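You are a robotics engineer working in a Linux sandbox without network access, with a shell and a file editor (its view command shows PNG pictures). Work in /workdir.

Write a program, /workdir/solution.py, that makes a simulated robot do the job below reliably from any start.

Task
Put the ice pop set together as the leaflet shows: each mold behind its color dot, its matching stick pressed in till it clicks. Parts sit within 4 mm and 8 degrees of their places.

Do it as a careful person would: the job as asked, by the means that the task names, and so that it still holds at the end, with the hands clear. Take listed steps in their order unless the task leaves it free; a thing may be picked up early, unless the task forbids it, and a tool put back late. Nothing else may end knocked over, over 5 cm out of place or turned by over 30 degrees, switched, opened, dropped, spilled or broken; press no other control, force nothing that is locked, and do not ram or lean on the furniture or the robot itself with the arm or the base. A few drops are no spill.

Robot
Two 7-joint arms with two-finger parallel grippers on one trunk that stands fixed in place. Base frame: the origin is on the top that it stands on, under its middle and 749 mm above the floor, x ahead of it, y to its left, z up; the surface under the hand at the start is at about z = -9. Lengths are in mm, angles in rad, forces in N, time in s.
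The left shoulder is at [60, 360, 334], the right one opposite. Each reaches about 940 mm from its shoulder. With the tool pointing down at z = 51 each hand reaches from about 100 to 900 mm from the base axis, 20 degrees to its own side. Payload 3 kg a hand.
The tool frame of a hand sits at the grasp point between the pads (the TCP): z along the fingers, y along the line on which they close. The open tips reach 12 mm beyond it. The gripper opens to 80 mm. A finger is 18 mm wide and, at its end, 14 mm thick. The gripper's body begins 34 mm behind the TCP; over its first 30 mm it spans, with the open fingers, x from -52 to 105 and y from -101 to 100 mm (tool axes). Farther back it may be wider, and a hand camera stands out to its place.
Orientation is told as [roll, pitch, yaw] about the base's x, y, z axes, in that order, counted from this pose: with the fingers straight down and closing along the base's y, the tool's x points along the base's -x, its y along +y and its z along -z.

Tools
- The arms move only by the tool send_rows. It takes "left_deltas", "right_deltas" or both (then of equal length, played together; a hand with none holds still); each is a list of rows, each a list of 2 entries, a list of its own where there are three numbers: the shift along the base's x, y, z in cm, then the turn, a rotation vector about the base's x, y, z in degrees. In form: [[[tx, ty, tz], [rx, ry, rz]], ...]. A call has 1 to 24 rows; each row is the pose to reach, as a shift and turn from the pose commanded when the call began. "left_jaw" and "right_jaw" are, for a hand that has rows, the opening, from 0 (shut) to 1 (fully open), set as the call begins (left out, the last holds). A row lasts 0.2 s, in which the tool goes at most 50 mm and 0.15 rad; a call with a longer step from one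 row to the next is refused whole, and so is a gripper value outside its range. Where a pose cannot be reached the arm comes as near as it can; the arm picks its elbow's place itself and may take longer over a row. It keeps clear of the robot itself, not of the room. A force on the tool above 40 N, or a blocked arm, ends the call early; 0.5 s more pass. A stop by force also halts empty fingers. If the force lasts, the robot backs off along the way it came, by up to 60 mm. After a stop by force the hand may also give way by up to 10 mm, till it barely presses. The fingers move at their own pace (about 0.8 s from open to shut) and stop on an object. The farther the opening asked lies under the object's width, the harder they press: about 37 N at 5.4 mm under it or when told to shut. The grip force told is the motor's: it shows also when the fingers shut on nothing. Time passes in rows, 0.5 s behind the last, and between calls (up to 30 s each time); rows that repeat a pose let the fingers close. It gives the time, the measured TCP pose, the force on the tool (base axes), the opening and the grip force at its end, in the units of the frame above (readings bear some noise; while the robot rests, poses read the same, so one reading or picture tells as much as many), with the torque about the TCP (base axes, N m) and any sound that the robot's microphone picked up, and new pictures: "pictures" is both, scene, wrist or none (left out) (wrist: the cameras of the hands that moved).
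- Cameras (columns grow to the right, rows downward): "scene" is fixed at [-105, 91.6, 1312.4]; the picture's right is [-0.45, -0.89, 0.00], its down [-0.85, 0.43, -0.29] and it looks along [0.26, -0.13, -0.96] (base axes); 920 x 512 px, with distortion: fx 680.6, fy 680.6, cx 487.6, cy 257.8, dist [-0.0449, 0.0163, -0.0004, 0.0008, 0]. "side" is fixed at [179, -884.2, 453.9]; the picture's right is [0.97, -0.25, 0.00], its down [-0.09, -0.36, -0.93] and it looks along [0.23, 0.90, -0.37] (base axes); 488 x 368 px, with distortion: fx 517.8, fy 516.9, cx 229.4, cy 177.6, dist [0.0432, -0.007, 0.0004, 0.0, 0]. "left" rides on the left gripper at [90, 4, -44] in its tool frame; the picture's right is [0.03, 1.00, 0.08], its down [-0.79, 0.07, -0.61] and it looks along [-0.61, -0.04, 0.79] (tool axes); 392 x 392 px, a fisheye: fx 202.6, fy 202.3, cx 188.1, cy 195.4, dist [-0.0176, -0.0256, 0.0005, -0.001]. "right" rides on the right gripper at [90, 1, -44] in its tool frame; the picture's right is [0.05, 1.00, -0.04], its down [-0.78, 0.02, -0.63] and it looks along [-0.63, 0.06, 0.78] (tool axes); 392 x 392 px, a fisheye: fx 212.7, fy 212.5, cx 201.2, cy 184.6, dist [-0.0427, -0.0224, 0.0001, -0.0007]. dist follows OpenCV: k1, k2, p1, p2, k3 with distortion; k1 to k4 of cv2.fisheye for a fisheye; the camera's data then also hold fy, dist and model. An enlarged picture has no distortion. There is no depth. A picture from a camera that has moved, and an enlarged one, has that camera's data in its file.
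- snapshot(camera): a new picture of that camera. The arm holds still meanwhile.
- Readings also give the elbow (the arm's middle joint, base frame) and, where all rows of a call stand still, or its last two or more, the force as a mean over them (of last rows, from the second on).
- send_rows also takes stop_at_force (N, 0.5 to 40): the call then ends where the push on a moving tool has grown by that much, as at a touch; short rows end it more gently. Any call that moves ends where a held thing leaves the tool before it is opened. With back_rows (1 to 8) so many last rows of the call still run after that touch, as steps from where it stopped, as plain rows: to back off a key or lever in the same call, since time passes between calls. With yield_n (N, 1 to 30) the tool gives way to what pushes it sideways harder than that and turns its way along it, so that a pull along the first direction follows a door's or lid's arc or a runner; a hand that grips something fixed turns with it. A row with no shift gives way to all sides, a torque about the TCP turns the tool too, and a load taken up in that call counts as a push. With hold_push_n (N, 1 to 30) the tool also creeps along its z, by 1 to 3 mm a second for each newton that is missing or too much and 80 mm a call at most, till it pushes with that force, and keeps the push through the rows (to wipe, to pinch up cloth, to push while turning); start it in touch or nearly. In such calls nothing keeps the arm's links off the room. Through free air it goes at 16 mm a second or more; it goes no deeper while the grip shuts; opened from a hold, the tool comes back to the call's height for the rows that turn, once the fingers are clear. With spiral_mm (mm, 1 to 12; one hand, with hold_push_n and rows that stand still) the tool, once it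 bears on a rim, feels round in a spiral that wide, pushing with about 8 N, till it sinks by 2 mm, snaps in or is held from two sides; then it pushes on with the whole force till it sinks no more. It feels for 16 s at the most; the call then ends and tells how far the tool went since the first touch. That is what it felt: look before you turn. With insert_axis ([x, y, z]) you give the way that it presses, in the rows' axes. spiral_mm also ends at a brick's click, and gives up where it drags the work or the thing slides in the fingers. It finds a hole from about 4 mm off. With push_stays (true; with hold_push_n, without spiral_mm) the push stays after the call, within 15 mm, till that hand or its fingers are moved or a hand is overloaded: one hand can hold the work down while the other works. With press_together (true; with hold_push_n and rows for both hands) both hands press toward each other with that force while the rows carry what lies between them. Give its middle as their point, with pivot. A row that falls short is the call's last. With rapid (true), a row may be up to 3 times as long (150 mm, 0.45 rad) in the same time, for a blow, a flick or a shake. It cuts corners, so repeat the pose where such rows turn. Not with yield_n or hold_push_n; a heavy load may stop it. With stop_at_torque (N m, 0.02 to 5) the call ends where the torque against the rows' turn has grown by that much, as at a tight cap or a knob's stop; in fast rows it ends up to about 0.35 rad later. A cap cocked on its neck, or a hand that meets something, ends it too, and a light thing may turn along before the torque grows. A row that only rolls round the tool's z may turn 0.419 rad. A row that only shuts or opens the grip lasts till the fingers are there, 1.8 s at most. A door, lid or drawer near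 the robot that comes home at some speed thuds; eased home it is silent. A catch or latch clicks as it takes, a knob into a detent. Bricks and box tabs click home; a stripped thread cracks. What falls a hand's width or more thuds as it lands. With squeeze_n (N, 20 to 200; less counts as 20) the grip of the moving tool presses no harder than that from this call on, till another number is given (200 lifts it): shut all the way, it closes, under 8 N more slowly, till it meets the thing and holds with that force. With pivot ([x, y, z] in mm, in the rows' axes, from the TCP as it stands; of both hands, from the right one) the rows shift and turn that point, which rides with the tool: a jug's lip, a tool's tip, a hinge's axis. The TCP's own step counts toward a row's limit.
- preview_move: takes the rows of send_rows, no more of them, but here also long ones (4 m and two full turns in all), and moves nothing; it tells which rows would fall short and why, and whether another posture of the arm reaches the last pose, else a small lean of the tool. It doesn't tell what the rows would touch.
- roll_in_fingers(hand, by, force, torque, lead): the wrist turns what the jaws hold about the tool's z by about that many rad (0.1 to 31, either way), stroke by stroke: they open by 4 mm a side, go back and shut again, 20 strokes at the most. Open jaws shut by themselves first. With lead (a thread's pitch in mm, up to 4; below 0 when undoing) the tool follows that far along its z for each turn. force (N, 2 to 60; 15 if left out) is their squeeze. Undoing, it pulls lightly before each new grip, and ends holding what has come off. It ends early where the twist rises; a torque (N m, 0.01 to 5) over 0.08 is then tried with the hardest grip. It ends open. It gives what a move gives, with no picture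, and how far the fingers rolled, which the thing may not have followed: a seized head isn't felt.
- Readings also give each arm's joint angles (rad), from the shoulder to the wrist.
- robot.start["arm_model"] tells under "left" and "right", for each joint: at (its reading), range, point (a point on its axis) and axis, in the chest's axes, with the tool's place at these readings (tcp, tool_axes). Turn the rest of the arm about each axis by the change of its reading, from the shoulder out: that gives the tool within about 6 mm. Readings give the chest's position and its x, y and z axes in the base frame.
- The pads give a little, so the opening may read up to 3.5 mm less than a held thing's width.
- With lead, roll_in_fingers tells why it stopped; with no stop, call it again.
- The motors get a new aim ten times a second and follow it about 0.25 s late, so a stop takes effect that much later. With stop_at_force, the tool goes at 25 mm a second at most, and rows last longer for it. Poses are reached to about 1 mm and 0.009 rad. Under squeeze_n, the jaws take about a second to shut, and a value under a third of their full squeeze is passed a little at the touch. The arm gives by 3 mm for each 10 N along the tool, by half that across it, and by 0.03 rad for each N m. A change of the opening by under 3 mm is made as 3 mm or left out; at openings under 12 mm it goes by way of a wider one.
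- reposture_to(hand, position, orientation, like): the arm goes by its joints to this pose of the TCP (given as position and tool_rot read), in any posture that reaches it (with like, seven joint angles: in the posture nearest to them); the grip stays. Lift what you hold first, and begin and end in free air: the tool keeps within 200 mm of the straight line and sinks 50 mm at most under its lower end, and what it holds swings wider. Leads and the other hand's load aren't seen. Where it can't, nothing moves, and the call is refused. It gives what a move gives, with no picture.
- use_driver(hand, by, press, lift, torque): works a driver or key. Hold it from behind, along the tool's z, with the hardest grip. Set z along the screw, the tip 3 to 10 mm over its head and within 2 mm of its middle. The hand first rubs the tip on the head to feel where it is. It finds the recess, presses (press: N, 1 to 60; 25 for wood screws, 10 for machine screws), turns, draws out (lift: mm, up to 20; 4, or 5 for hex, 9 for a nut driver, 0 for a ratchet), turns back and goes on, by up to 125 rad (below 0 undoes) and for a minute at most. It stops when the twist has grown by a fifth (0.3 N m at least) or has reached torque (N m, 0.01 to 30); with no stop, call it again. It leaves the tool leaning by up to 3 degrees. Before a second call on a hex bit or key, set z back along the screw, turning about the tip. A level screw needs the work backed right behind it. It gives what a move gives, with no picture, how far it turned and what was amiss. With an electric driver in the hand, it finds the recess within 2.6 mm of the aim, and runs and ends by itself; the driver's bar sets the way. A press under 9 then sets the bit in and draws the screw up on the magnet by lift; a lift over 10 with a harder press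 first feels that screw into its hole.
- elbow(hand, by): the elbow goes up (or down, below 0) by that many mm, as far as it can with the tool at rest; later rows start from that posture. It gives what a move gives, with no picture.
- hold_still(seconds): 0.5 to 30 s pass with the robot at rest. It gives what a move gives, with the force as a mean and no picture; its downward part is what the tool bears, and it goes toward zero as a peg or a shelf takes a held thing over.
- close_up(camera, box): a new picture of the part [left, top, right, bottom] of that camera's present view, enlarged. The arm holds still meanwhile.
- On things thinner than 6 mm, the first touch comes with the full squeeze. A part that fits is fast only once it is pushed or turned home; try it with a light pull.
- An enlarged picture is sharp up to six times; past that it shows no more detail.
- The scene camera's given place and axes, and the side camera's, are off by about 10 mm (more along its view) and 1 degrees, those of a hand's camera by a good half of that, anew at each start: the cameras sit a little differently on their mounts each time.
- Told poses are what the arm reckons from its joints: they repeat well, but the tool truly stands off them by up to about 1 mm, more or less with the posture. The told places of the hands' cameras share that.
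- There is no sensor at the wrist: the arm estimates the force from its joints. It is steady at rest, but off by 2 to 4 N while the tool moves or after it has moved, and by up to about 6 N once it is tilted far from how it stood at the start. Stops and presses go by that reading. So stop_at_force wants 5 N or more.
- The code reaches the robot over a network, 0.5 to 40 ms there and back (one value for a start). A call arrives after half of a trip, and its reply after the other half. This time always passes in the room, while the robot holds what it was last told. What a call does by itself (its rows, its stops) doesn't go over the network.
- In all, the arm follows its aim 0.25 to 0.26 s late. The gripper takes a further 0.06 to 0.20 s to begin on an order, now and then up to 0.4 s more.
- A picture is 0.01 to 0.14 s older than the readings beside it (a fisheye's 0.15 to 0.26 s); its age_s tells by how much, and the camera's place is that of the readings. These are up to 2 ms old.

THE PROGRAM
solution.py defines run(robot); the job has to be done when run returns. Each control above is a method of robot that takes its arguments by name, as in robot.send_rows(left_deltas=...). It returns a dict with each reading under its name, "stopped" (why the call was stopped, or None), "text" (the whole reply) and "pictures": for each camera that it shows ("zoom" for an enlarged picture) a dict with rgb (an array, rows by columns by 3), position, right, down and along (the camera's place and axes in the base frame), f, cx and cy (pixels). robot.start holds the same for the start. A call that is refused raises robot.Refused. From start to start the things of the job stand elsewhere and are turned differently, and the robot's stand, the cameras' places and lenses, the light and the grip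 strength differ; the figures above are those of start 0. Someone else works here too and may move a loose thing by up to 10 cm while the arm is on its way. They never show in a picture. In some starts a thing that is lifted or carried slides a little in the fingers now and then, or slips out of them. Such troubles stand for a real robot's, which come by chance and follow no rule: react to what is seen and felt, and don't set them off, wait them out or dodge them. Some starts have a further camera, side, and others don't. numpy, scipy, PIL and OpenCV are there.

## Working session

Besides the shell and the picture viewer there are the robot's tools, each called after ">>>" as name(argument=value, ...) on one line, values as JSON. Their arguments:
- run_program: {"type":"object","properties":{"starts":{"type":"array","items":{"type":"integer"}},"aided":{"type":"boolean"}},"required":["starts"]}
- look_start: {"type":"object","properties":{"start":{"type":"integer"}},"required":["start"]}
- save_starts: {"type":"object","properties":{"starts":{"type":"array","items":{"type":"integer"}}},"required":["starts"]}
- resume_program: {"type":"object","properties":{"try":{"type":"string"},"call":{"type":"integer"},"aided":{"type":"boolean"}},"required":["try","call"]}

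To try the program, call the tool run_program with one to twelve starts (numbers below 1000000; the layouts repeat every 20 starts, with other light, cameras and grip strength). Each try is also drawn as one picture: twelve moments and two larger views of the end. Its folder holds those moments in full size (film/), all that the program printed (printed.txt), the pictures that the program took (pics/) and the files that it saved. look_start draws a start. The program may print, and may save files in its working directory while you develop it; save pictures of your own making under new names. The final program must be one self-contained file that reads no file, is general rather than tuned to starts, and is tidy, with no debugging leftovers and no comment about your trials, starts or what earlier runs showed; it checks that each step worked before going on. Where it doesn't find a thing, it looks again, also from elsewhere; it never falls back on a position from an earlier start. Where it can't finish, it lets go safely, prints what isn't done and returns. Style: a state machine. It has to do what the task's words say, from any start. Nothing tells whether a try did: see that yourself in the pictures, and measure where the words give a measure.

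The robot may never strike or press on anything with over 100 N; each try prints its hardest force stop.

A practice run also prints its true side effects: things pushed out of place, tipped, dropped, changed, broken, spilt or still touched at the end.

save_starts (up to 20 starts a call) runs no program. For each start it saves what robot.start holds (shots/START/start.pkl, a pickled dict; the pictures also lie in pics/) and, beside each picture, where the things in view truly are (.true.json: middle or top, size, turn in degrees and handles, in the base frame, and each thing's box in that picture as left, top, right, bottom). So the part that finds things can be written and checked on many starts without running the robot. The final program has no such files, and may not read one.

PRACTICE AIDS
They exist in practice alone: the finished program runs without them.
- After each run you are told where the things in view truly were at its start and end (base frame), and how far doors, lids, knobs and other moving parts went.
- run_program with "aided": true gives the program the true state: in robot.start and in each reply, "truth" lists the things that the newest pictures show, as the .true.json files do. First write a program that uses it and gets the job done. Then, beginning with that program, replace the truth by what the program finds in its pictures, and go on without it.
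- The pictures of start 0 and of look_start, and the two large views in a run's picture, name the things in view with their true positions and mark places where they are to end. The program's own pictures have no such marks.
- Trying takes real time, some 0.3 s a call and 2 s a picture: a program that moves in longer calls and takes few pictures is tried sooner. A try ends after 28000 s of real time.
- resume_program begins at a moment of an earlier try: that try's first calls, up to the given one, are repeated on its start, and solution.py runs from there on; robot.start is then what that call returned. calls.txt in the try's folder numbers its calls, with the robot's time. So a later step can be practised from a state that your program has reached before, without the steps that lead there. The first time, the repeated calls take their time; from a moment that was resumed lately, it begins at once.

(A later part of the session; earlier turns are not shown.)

View /workdir/runs/037_start110/film.png

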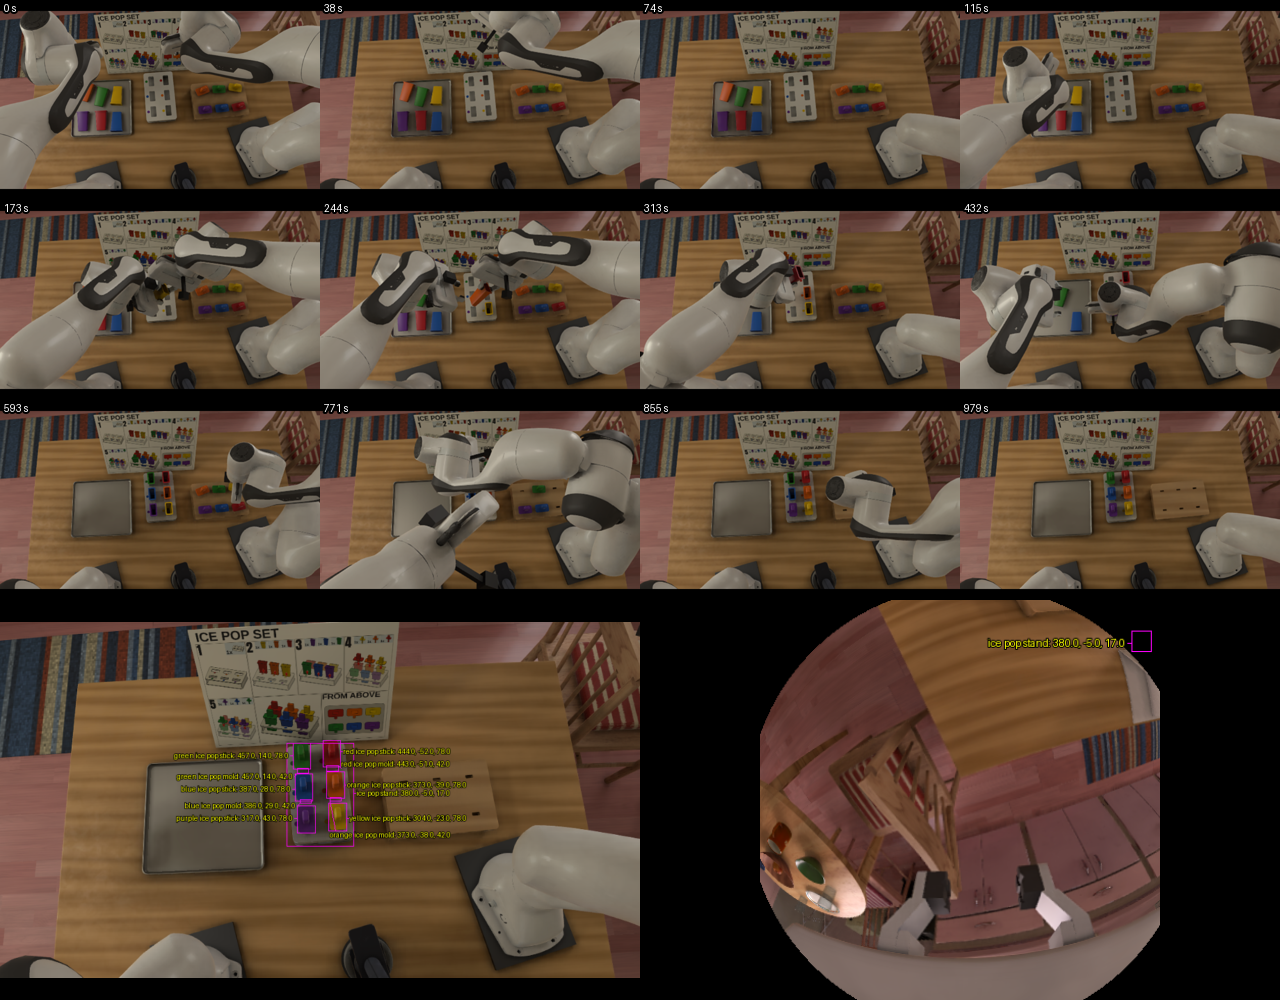

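View /workdir/runs/037_start119/film.png

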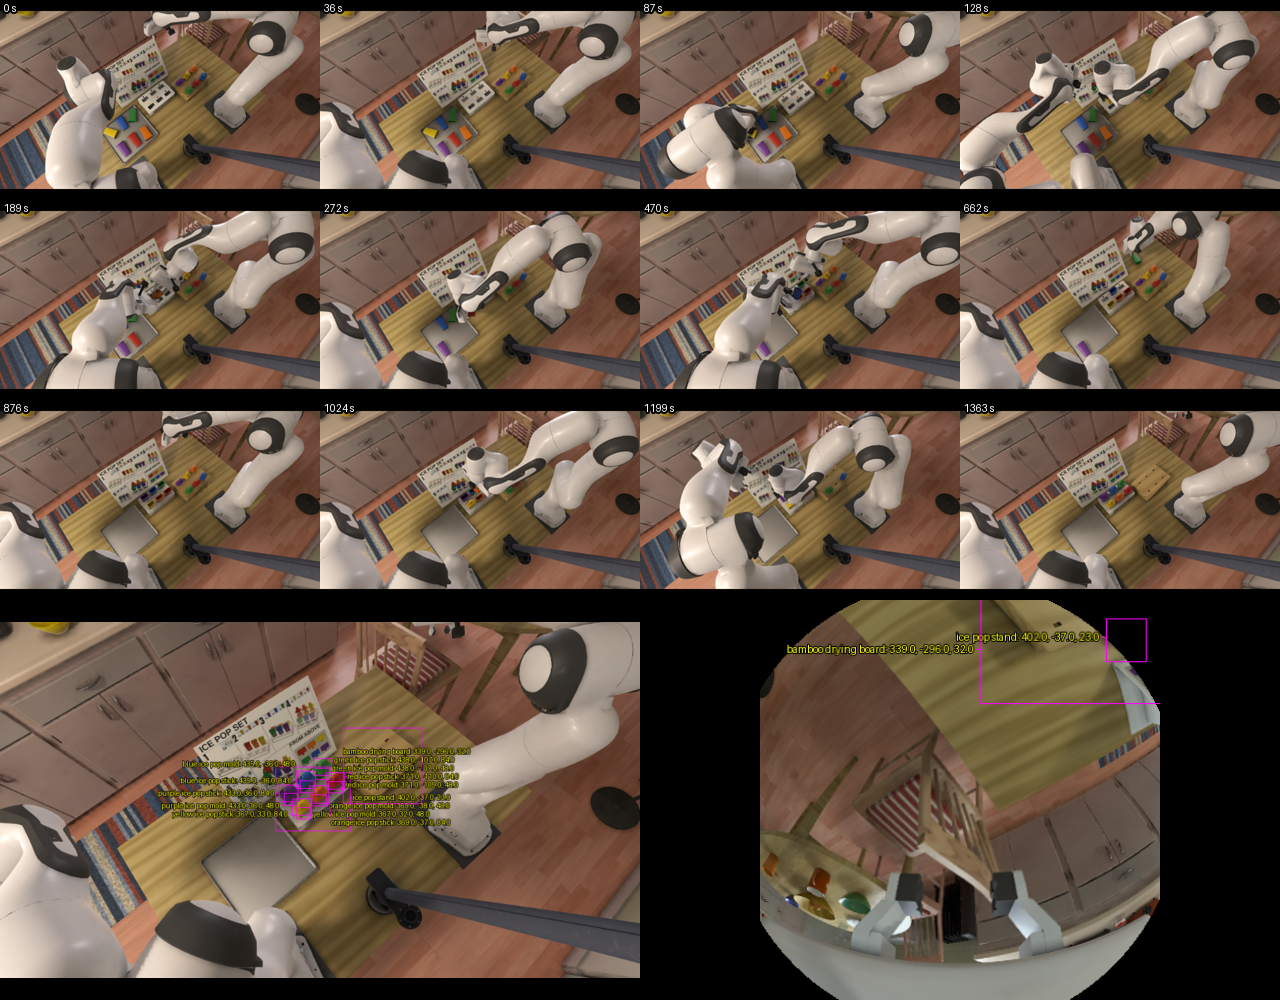

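>>> run_program(starts=[120,121,122,123,124,125,126,127,128,129])

```text
start 120: the program ran to its end; ended at 964 s after 691 calls; force stops 0; side effects: none; picture: runs/038_start120/film.png
truly, at the start (base frame, mm): ice pop stand middle [311.0, -37.0, 16.0], turned -168.0 degrees; red ice pop mold middle [243.0, 175.0, 7.0], turned 105.0 degrees; orange ice pop mold middle [380.0, 115.0, 7.0], turned 130.0 degrees; yellow ice pop mold middle [343.0, 201.0, 7.0], turned 121.0 degrees; green ice pop mold middle [339.0, 297.0, 7.0], turned -76.0 degrees; blue ice pop mold middle [264.0, 96.0, 7.0], turned 62.0 degrees; purple ice pop mold middle [223.0, 255.0, 7.0], turned 105.0 degrees; red ice pop stick middle [497.0, -389.0, 54.0], turned -66.0 degrees; orange ice pop stick middle [383.0, -277.0, 54.0], turned -75.0 degrees; yellow ice pop stick middle [401.0, -343.0, 54.0], turned 105.0 degrees; green ice pop stick middle [479.0, -322.0, 54.0], turned -75.0 degrees; blue ice pop stick middle [461.0, -255.0, 54.0], turned 106.0 degrees; purple ice pop stick middle [419.0, -410.0, 54.0], turned 119.0 degrees; leaflet middle [603.0, 40.0, 124.0], turned -75.0 degrees; bamboo drying board middle [440.0, -333.0, 24.0], turned -75.0 degrees; mold tray middle [303.0, 191.0, -2.0], turned -75.0 degrees
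truly, at the end (base frame, mm): ice pop stand middle [310.0, -37.0, 16.0], turned -167.0 degrees; red ice pop mold middle [381.0, -53.0, 39.0], turned 13.0 degrees; orange ice pop mold middle [316.0, -68.0, 39.0], turned 13.0 degrees; yellow ice pop mold middle [252.0, -82.0, 39.0], turned 13.0 degrees; green ice pop mold middle [368.0, 7.0, 39.0], turned -167.0 degrees; blue ice pop mold middle [303.0, -6.0, 39.0], turned 13.0 degrees; purple ice pop mold middle [238.0, -21.0, 39.0], turned 13.0 degrees; red ice pop stick middle [382.0, -53.0, 73.0], turned 12.0 degrees; orange ice pop stick middle [317.0, -68.0, 73.0], turned 13.0 degrees; yellow ice pop stick middle [252.0, -82.0, 73.0], turned -167.0 degrees; green ice pop stick middle [368.0, 7.0, 73.0], turned 12.0 degrees; blue ice pop stick middle [303.0, -6.0, 73.0], turned -167.0 degrees; purple ice pop stick middle [238.0, -21.0, 73.0], turned -167.0 degrees; bamboo drying board middle [440.0, -333.0, 24.0], turned -75.0 degrees
All molds are in the stand and all sticks have clicked.

start 121: the program ran to its end; ended at 1325 s after 839 calls; force stops 0; side effects: none; picture: runs/038_start121/film.png
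truly, at the start (base frame, mm): ice pop stand middle [262.0, 22.0, 17.0], turned -159.0 degrees; red ice pop mold middle [243.0, 327.0, 8.0], turned 85.0 degrees; orange ice pop mold middle [234.0, 256.0, 8.0], turned 84.0 degrees; yellow ice pop mold middle [370.0, 410.0, 8.0], turned 86.0 degrees; green ice pop mold middle [375.0, 310.0, 8.0], turned -137.0 degrees; blue ice pop mold middle [376.0, 227.0, 8.0], turned 93.0 degrees; purple ice pop mold middle [251.0, 409.0, 8.0], turned 85.0 degrees; red ice pop stick middle [221.0, -134.0, 55.0], turned 73.0 degrees; orange ice pop stick middle [283.0, -280.0, 55.0], turned -94.0 degrees; yellow ice pop stick middle [203.0, -270.0, 55.0], turned 83.0 degrees; green ice pop stick middle [212.0, -202.0, 55.0], turned 83.0 degrees; blue ice pop stick middle [300.0, -145.0, 55.0], turned -99.0 degrees; purple ice pop stick middle [291.0, -212.0, 55.0], turned -82.0 degrees; leaflet middle [524.0, 10.0, 125.0], turned -94.0 degrees; mold tray middle [304.0, 321.0, -1.0], turned -95.0 degrees
truly, at the end (base frame, mm): ice pop stand middle [260.0, 22.0, 17.0], turned -158.0 degrees; red ice pop mold middle [334.0, 18.0, 40.0], turned 22.0 degrees; orange ice pop mold middle [272.0, -7.0, 40.0], turned -158.0 degrees; yellow ice pop mold middle [209.0, -31.0, 40.0], turned 22.0 degrees; green ice pop mold middle [310.0, 75.0, 40.0], turned 22.0 degrees; blue ice pop mold middle [247.0, 51.0, 40.0], turned 22.0 degrees; purple ice pop mold middle [187.0, 26.0, 40.0], turned 22.0 degrees; red ice pop stick middle [334.0, 18.0, 73.0], turned 22.0 degrees; orange ice pop stick middle [272.0, -7.0, 73.0], turned 21.0 degrees; yellow ice pop stick middle [209.0, -31.0, 73.0], turned -158.0 degrees; green ice pop stick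 middle [310.0, 75.0, 73.0], turned 22.0 degrees; blue ice pop stick middle [248.0, 51.0, 73.0], turned -158.0 degrees; purple ice pop stick middle [188.0, 27.0, 73.0], turned -158.0 degrees
All molds are in the stand and all sticks have clicked.

start 122: the program ran to its end; ended at 1060 s after 762 calls; force stops 0; side effects: none; picture: runs/038_start122/film.png
truly, at the start (base frame, mm): ice pop stand middle [278.0, -6.0, 16.0], turned 93.0 degrees; red ice pop mold middle [348.0, 268.0, 8.0], turned 78.0 degrees; orange ice pop mold middle [337.0, 203.0, 8.0], turned -107.0 degrees; yellow ice pop mold middle [455.0, 241.0, 8.0], turned -128.0 degrees; green ice pop mold middle [482.0, 311.0, 8.0], turned -123.0 degrees; blue ice pop mold middle [451.0, 171.0, 8.0], turned 73.0 degrees; purple ice pop mold middle [365.0, 344.0, 8.0], turned 78.0 degrees; red ice pop stick middle [238.0, -288.0, 53.0], turned -90.0 degrees; orange ice pop stick middle [238.0, -221.0, 53.0], turned -90.0 degrees; yellow ice pop stick middle [316.0, -288.0, 53.0], turned -90.0 degrees; green ice pop stick middle [316.0, -355.0, 53.0], turned -90.0 degrees; blue ice pop stick middle [237.0, -354.0, 53.0], turned -90.0 degrees; purple ice pop stick middle [317.0, -222.0, 53.0], turned -104.0 degrees; leaflet middle [593.0, -62.0, 125.0], turned -102.0 degrees; bamboo drying board middle [277.0, -288.0, 24.0], turned -90.0 degrees; mold tray middle [405.0, 255.0, -1.0], turned -102.0 degrees
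truly, at the end (base frame, mm): ice pop stand middle [279.0, -5.0, 16.0], turned 93.0 degrees; red ice pop mold middle [252.0, -71.0, 39.0], turned 93.0 degrees; orange ice pop mold middle [249.0, -7.0, 39.0], turned 93.0 degrees; yellow ice pop mold middle [246.0, 58.0, 39.0], turned 94.0 degrees; green ice pop mold middle [313.0, -68.0, 39.0], turned 93.0 degrees; blue ice pop mold middle [309.0, -4.0, 39.0], turned 93.0 degrees; purple ice pop mold middle [307.0, 61.0, 39.0], turned 93.0 degrees; red ice pop stick middle [252.0, -71.0, 71.0], turned -87.0 degrees; orange ice pop stick middle [249.0, -6.0, 71.0], turned 94.0 degrees; yellow ice pop stick middle [246.0, 59.0, 71.0], turned -86.0 degrees; green ice pop stick middle [313.0, -68.0, 71.0], turned -87.0 degrees; blue ice pop stick middle [309.0, -3.0, 71.0], turned -87.0 degrees; purple ice pop stick middle [307.0, 61.0, 71.0], turned -87.0 degrees
blue mold, pick: it left the fingers
All molds are in the stand and all sticks have clicked.

start 123: the program ran to its end; ended at 1079 s after 697 calls; force stops 0; side effects: none; picture: runs/038_start123/film.png
truly, at the start (base frame, mm): ice pop stand middle [271.0, -104.0, 19.0], turned 2.0 degrees; red ice pop mold middle [236.0, 178.0, 10.0], turned 90.0 degrees; orange ice pop mold middle [245.0, 83.0, 10.0], turned 98.0 degrees; yellow ice pop mold middle [348.0, 247.0, 10.0], turned 106.0 degrees; green ice pop mold middle [368.0, 180.0, 10.0], turned 81.0 degrees; blue ice pop mold middle [355.0, 99.0, 10.0], turned -4.0 degrees; purple ice pop mold middle [235.0, 258.0, 10.0], turned 90.0 degrees; red ice pop stick middle [288.0, -298.0, 59.0], turned -75.0 degrees; orange ice pop stick middle [244.0, -457.0, 59.0],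 turned 105.0 degrees; yellow ice pop stick middle [225.0, -389.0, 59.0], turned -59.0 degrees; green ice pop stick middle [306.0, -367.0, 59.0], turned 105.0 degrees; blue ice pop stick middle [207.0, -320.0, 59.0], turned 115.0 degrees; purple ice pop stick middle [324.0, -436.0, 59.0], turned -75.0 degrees; leaflet middle [552.0, 33.0, 127.0], turned -88.0 degrees; bamboo drying board middle [266.0, -378.0, 28.0], turned -75.0 degrees; mold tray middle [295.0, 178.0, 1.0], turned -90.0 degrees
truly, at the end (base frame, mm): ice pop stand middle [271.0, -104.0, 19.0], turned 2.0 degrees; red ice pop mold middle [200.0, -74.0, 43.0], turned -178.0 degrees; orange ice pop mold middle [271.0, -73.0, 43.0], turned 2.0 degrees; yellow ice pop mold middle [339.0, -69.0, 43.0], turned 2.0 degrees; green ice pop mold middle [204.0, -138.0, 43.0], turned -178.0 degrees; blue ice pop mold middle [273.0, -136.0, 43.0], turned 2.0 degrees; purple ice pop mold middle [342.0, -134.0, 43.0], turned 2.0 degrees; red ice pop stick middle [200.0, -74.0, 78.0], turned 2.0 degrees; orange ice pop stick middle [271.0, -73.0, 78.0], turned -178.0 degrees; yellow ice pop stick middle [340.0, -69.0, 78.0], turned 1.0 degrees; green ice pop stick middle [204.0, -138.0, 78.0], turned -177.0 degrees; blue ice pop stick middle [273.0, -136.0, 78.0], turned 2.0 degrees; purple ice pop stick middle [343.0, -134.0, 78.0], turned 2.0 degrees; bamboo drying board middle [266.0, -378.0, 28.0], turned -75.0 degrees
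All molds are in the stand and all sticks have clicked.

start 124: the program ran to its end; ended at 1062 s after 711 calls; force stops 0; side effects: none; picture: runs/038_start124/film.png
truly, at the start (base frame, mm): ice pop stand middle [291.0, -2.0, 20.0], turned 4.0 degrees; red ice pop mold middle [274.0, 303.0, 11.0], turned 90.0 degrees; orange ice pop mold middle [403.0, 224.0, 11.0], turned -75.0 degrees; yellow ice pop mold middle [385.0, 384.0, 11.0], turned -104.0 degrees; green ice pop mold middle [268.0, 231.0, 11.0], turned -98.0 degrees; blue ice pop mold middle [413.0, 299.0, 11.0], turned -91.0 degrees; purple ice pop mold middle [275.0, 383.0, 11.0], turned 90.0 degrees; red ice pop stick middle [283.0, -176.0, 60.0], turned -90.0 degrees; orange ice pop stick middle [284.0, -249.0, 60.0], turned -93.0 degrees; yellow ice pop stick middle [367.0, -319.0, 60.0], turned -95.0 degrees; green ice pop stick middle [367.0, -176.0, 60.0], turned 90.0 degrees; blue ice pop stick middle [283.0, -319.0, 60.0], turned -90.0 degrees; purple ice pop stick middle [367.0, -248.0, 60.0], turned 90.0 degrees; leaflet middle [586.0, 22.0, 127.0], turned -92.0 degrees; mold tray middle [333.0, 302.0, 2.0], turned -90.0 degrees; bamboo drying board middle [325.0, -248.0, 29.0], turned -90.0 degrees
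truly, at the end (base frame, mm): ice pop stand middle [290.0, -2.0, 20.0], turned 5.0 degrees; red ice pop mold middle [218.0, 25.0, 44.0], turned -174.0 degrees; orange ice pop mold middle [287.0, 32.0, 44.0], turned 5.0 degrees; yellow ice pop mold middle [356.0, 36.0, 44.0], turned 5.0 degrees; green ice pop mold middle [223.0, -39.0, 44.0], turned 5.0 degrees; blue ice pop mold middle [293.0, -35.0, 44.0], turned 5.0 degrees; purple ice pop mold middle [363.0, -28.0, 44.0], turned 5.0 degrees; red ice pop stick middle [218.0, 25.0, 79.0], turned 6.0 degrees; orange ice pop stick middle [288.0, 32.0, 79.0], turned 5.0 degrees; yellow ice pop stick middle [357.0, 36.0, 79.0], turned 5.0 degrees; green ice pop stick middle [223.0, -39.0, 79.0], turned 5.0 degrees; blue ice pop stick middle [292.0, -35.0, 79.0], turned 5.0 degrees; purple ice pop stick middle [364.0, -28.0, 80.0], turned -175.0 degrees
All molds are in the stand and all sticks have clicked.

start 125: the program ran to its end; ended at 1021 s after 689 calls; force stops 0; side effects: none; picture: runs/038_start125/film.png
truly, at the start (base frame, mm): ice pop stand middle [364.0, 92.0, 20.0], turned -74.0 degrees; red ice pop mold middle [301.0, 362.0, 12.0], turned 92.0 degrees; orange ice pop mold middle [410.0, 286.0, 12.0], turned 110.0 degrees; yellow ice pop mold middle [417.0, 381.0, 12.0], turned 102.0 degrees; green ice pop mold middle [419.0, 453.0, 12.0], turned -97.0 degrees; blue ice pop mold middle [303.0, 271.0, 12.0], turned 113.0 degrees; purple ice pop mold middle [299.0, 440.0, 12.0], turned 92.0 degrees; red ice pop stick middle [329.0, -159.0, 56.0], turned 83.0 degrees; orange ice pop stick middle [404.0, -93.0, 56.0], turned -89.0 degrees; yellow ice pop stick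 middle [405.0, -158.0, 56.0], turned -89.0 degrees; green ice pop stick middle [330.0, -223.0, 56.0], turned -89.0 degrees; blue ice pop stick middle [406.0, -222.0, 56.0], turned -89.0 degrees; purple ice pop stick middle [328.0, -95.0, 56.0], turned -89.0 degrees; leaflet middle [636.0, 94.0, 130.0], turned -88.0 degrees; mold tray middle [359.0, 364.0, 4.0], turned -88.0 degrees; bamboo drying board middle [367.0, -158.0, 28.0], turned -89.0 degrees
truly, at the end (base frame, mm): ice pop stand middle [365.0, 91.0, 20.0], turned -75.0 degrees; red ice pop mold middle [377.0, 159.0, 42.0], turned 106.0 degrees; orange ice pop mold middle [394.0, 98.0, 42.0], turned 105.0 degrees; yellow ice pop mold middle [410.0, 38.0, 42.0], turned 105.0 degrees; green ice pop mold middle [321.0, 143.0, 42.0], turned 106.0 degrees; blue ice pop mold middle [338.0, 83.0, 42.0], turned 105.0 degrees; purple ice pop mold middle [354.0, 23.0, 42.0], turned 106.0 degrees; red ice pop stick middle [377.0, 159.0, 73.0], turned 106.0 degrees; orange ice pop stick middle [394.0, 98.0, 73.0], turned -74.0 degrees; yellow ice pop stick middle [410.0, 38.0, 73.0], turned -74.0 degrees; green ice pop stick middle [321.0, 143.0, 73.0], turned -74.0 degrees; blue ice pop stick middle [337.0, 83.0, 73.0], turned -74.0 degrees; purple ice pop stick middle [354.0, 24.0, 73.0], turned -74.0 degrees; mold tray middle [358.0, 369.0, 4.0], turned -89.0 degrees
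purple mold, pick: the hand didn't get down to it
All molds are in the stand and all sticks have clicked.

start 126: the program ran to its end; ended at 944 s after 692 calls; force stops 0; side effects: none; picture: runs/038_start126/film.png
truly, at the start (base frame, mm): ice pop stand middle [320.0, 14.0, 22.0], turned 29.0 degrees; red ice pop mold middle [311.0, 273.0, 14.0], turned 91.0 degrees; orange ice pop mold middle [293.0, 202.0, 14.0], turned 90.0 degrees; yellow ice pop mold middle [445.0, 359.0, 14.0], turned 74.0 degrees; green ice pop mold middle [427.0, 281.0, 14.0], turned 97.0 degrees; blue ice pop mold middle [449.0, 190.0, 14.0], turned 53.0 degrees; purple ice pop mold middle [310.0, 355.0, 14.0], turned 91.0 degrees; red ice pop stick middle [412.0, -352.0, 61.0], turned -76.0 degrees; orange ice pop stick middle [328.0, -283.0, 61.0], turned 105.0 degrees; yellow ice pop stick middle [329.0, -353.0, 61.0], turned 91.0 degrees; green ice pop stick middle [327.0, -212.0, 61.0], turned -88.0 degrees; blue ice pop stick middle [410.0, -212.0, 61.0], turned 91.0 degrees; purple ice pop stick middle [411.0, -282.0, 61.0], turned 91.0 degrees; leaflet middle [630.0, -12.0, 130.0], turned -90.0 degrees; bamboo drying board middle [369.0, -282.0, 30.0], turned -89.0 degrees; mold tray middle [372.0, 274.0, 5.0], turned -89.0 degrees
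truly, at the end (base frame, mm): ice pop stand middle [320.0, 14.0, 22.0], turned 29.0 degrees; red ice pop mold middle [244.0, 9.0, 46.0], turned -150.0 degrees; orange ice pop mold middle [304.0, 42.0, 46.0], turned -151.0 degrees; yellow ice pop mold middle [363.0, 75.0, 46.0], turned 30.0 degrees; green ice pop mold middle [275.0, -47.0, 46.0], turned 29.0 degrees; blue ice pop mold middle [336.0, -13.0, 46.0], turned 29.0 degrees; purple ice pop mold middle [396.0, 19.0, 46.0], turned 29.0 degrees; red ice pop stick middle [244.0, 9.0, 80.0], turned 30.0 degrees; orange ice pop stick middle [304.0, 42.0, 80.0], turned 29.0 degrees; yellow ice pop stick middle [364.0, 75.0, 80.0], turned -150.0 degrees; green ice pop stick middle [275.0, -46.0, 80.0], turned -151.0 degrees; blue ice pop stick middle [336.0, -13.0, 80.0], turned 29.0 degrees; purple ice pop stick middle [397.0, 20.0, 80.0], turned -151.0 degrees; bamboo drying board middle [369.0, -282.0, 30.0], turned -89.0 degrees
All molds are in the stand and all sticks have clicked.

start 127: the program ran to its end; ended at 1203 s after 778 calls; force stops 0; side effects: none; picture: runs/038_start127/film.png
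truly, at the start (base frame, mm): ice pop stand middle [237.0, 27.0, 23.0], turned 23.0 degrees; red ice pop mold middle [227.0, 280.0, 14.0], turned 93.0 degrees; orange ice pop mold middle [232.0, 195.0, 14.0], turned -87.0 degrees; yellow ice pop mold middle [342.0, 218.0, 14.0], turned 115.0 degrees; green ice pop mold middle [335.0, 297.0, 14.0], turned -78.0 degrees; blue ice pop mold middle [332.0, 386.0, 14.0], turned -88.0 degrees; purple ice pop mold middle [221.0, 366.0, 14.0], turned 93.0 degrees; red ice pop stick middle [284.0, -192.0, 61.0], turned 94.0 degrees; orange ice pop stick middle [365.0, -186.0, 61.0], turned 94.0 degrees; yellow ice pop stick middle [375.0, -323.0, 61.0], turned 94.0 degrees; green ice pop stick middle [294.0, -329.0, 61.0], turned 94.0 degrees; blue ice pop stick middle [289.0, -261.0, 61.0], turned -75.0 degrees; purple ice pop stick middle [370.0, -255.0, 61.0], turned 94.0 degrees; leaflet middle [565.0, 36.0, 131.0], turned -84.0 degrees; bamboo drying board middle [330.0, -258.0, 31.0], turned -86.0 degrees
truly, at the end (base frame, mm): ice pop stand middle [237.0, 27.0, 23.0], turned 23.0 degrees; red ice pop mold middle [163.0, 30.0, 46.0], turned -157.0 degrees; orange ice pop mold middle [223.0, 56.0, 46.0], turned 23.0 degrees; yellow ice pop mold middle [286.0, 82.0, 46.0], turned 23.0 degrees; green ice pop mold middle [187.0, -28.0, 46.0], turned 24.0 degrees; blue ice pop mold middle [248.0, -2.0, 46.0], turned 23.0 degrees; purple ice pop mold middle [311.0, 25.0, 46.0], turned -157.0 degrees; red ice pop stick middle [163.0, 30.0, 80.0], turned 24.0 degrees; orange ice pop stick middle [224.0, 56.0, 80.0], turned -157.0 degrees; yellow ice pop stick middle [286.0, 83.0, 80.0], turned -157.0 degrees; green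 ice pop stick middle [187.0, -28.0, 79.0], turned -156.0 degrees; blue ice pop stick middle [248.0, -2.0, 79.0], turned 24.0 degrees; purple ice pop stick middle [311.0, 25.0, 80.0], turned -157.0 degrees
All molds are in the stand and all sticks have clicked.

start 128: the program ran to its end; ended at 1001 s after 725 calls; force stops 0; side effects: none; picture: runs/038_start128/film.png
truly, at the start (base frame, mm): ice pop stand middle [326.0, 2.0, 19.0], turned 179.0 degrees; red ice pop mold middle [312.0, 272.0, 10.0], turned 86.0 degrees; orange ice pop mold middle [422.0, 332.0, 10.0], turned 112.0 degrees; yellow ice pop mold middle [428.0, 195.0, 10.0], turned -90.0 degrees; green ice pop mold middle [307.0, 175.0, 10.0], turned 89.0 degrees; blue ice pop mold middle [427.0, 263.0, 10.0], turned 101.0 degrees; purple ice pop mold middle [318.0, 350.0, 10.0], turned 86.0 degrees; red ice pop stick middle [240.0, -336.0, 60.0], turned -120.0 degrees; orange ice pop stick middle [360.0, -219.0, 60.0], turned 59.0 degrees; yellow ice pop stick middle [259.0, -266.0, 60.0], turned -105.0 degrees; green ice pop stick middle [278.0, -197.0, 60.0], turned 89.0 degrees; blue ice pop stick middle [341.0, -289.0, 60.0], turned -102.0 degrees; purple ice pop stick middle [322.0, -359.0, 60.0], turned 80.0 degrees; leaflet middle [593.0, -47.0, 127.0], turned -93.0 degrees; bamboo drying board middle [300.0, -278.0, 28.0], turned -105.0 degrees; mold tray middle [370.0, 268.0, 1.0], turned -94.0 degrees
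truly, at the end (base frame, mm): ice pop stand middle [326.0, 3.0, 19.0], turned 179.0 degrees; red ice pop mold middle [395.0, -32.0, 44.0], turned 179.0 degrees; orange ice pop mold middle [324.0, -31.0, 44.0], turned -1.0 degrees; yellow ice pop mold middle [254.0, -28.0, 44.0], turned -2.0 degrees; green ice pop mold middle [397.0, 34.0, 44.0], turned 179.0 degrees; blue ice pop mold middle [327.0, 36.0, 44.0], turned -1.0 degrees; purple ice pop mold middle [258.0, 38.0, 44.0], turned -1.0 degrees; red ice pop stick middle [396.0, -32.0, 79.0], turned 179.0 degrees; orange ice pop stick middle [325.0, -31.0, 79.0], turned -1.0 degrees; yellow ice pop stick middle [255.0, -28.0, 79.0], turned -1.0 degrees; green ice pop stick middle [398.0, 34.0, 79.0], turned 0.0 degrees; blue ice pop stick middle [327.0, 36.0, 79.0], turned -1.0 degrees; purple ice pop stick middle [257.0, 38.0, 79.0], turned 179.0 degrees
red mold, check: the red mold doesn't sit right
All molds are in the stand and all sticks have clicked.

start 129: the program ran to its end; ended at 1495 s after 940 calls; force stops 0; side effects: none; picture: runs/038_start129/film.png
truly, at the start (base frame, mm): ice pop stand middle [216.0, -36.0, 19.0], turned -157.0 degrees; red ice pop mold middle [236.0, 244.0, 10.0], turned 86.0 degrees; orange ice pop mold middle [230.0, 168.0, 10.0], turned 59.0 degrees; yellow ice pop mold middle [357.0, 145.0, 10.0], turned -103.0 degrees; green ice pop mold middle [348.0, 320.0, 10.0], turned 86.0 degrees; blue ice pop mold middle [352.0, 254.0, 10.0], turned 83.0 degrees; purple ice pop mold middle [242.0, 319.0, 10.0], turned 86.0 degrees; red ice pop stick middle [288.0, -311.0, 58.0], turned 78.0 degrees; orange ice pop stick middle [206.0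, -313.0, 58.0], turned 95.0 degrees; yellow ice pop stick middle [287.0, -241.0, 58.0], turned 91.0 degrees; green ice pop stick middle [207.0, -382.0, 58.0], turned -89.0 degrees; blue ice pop stick middle [289.0, -381.0, 58.0], turned -89.0 degrees; purple ice pop stick middle [205.0, -243.0, 58.0], turned -89.0 degrees; leaflet middle [511.0, -101.0, 127.0], turned -97.0 degrees; bamboo drying board middle [247.0, -312.0, 27.0], turned -89.0 degrees
truly, at the end (base frame, mm): ice pop stand middle [216.0, -35.0, 19.0], turned -157.0 degrees; red ice pop mold middle [291.0, -38.0, 43.0], turned -157.0 degrees; orange ice pop mold middle [229.0, -64.0, 43.0], turned 24.0 degrees; yellow ice pop mold middle [166.0, -91.0, 43.0], turned 23.0 degrees; green ice pop mold middle [266.0, 20.0, 43.0], turned -157.0 degrees; blue ice pop mold middle [204.0, -6.0, 43.0], turned 24.0 degrees; purple ice pop mold middle [141.0, -32.0, 43.0], turned 23.0 degrees; red ice pop stick middle [292.0, -38.0, 77.0], turned 23.0 degrees; orange ice pop stick middle [230.0, -64.0, 77.0], turned -156.0 degrees; yellow ice pop stick middle [166.0, -91.0, 77.0], turned 24.0 degrees; green ice pop stick middle [266.0, 20.0, 77.0], turned 23.0 degrees; blue ice pop stick middle [204.0, -6.0, 77.0], turned 24.0 degrees; purple ice pop stick middle [142.0, -32.0, 77.0], turned -157.0 degrees
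yellow mold, hand_over: it has shifted in the fingers
green mold, pick: it left the fingers
purple mold, pick: it left the fingers
purple mold, pick: the hand didn't get down to it
purple mold, pick: the hand didn't get down to it
All molds are in the stand and all sticks have clicked.
```

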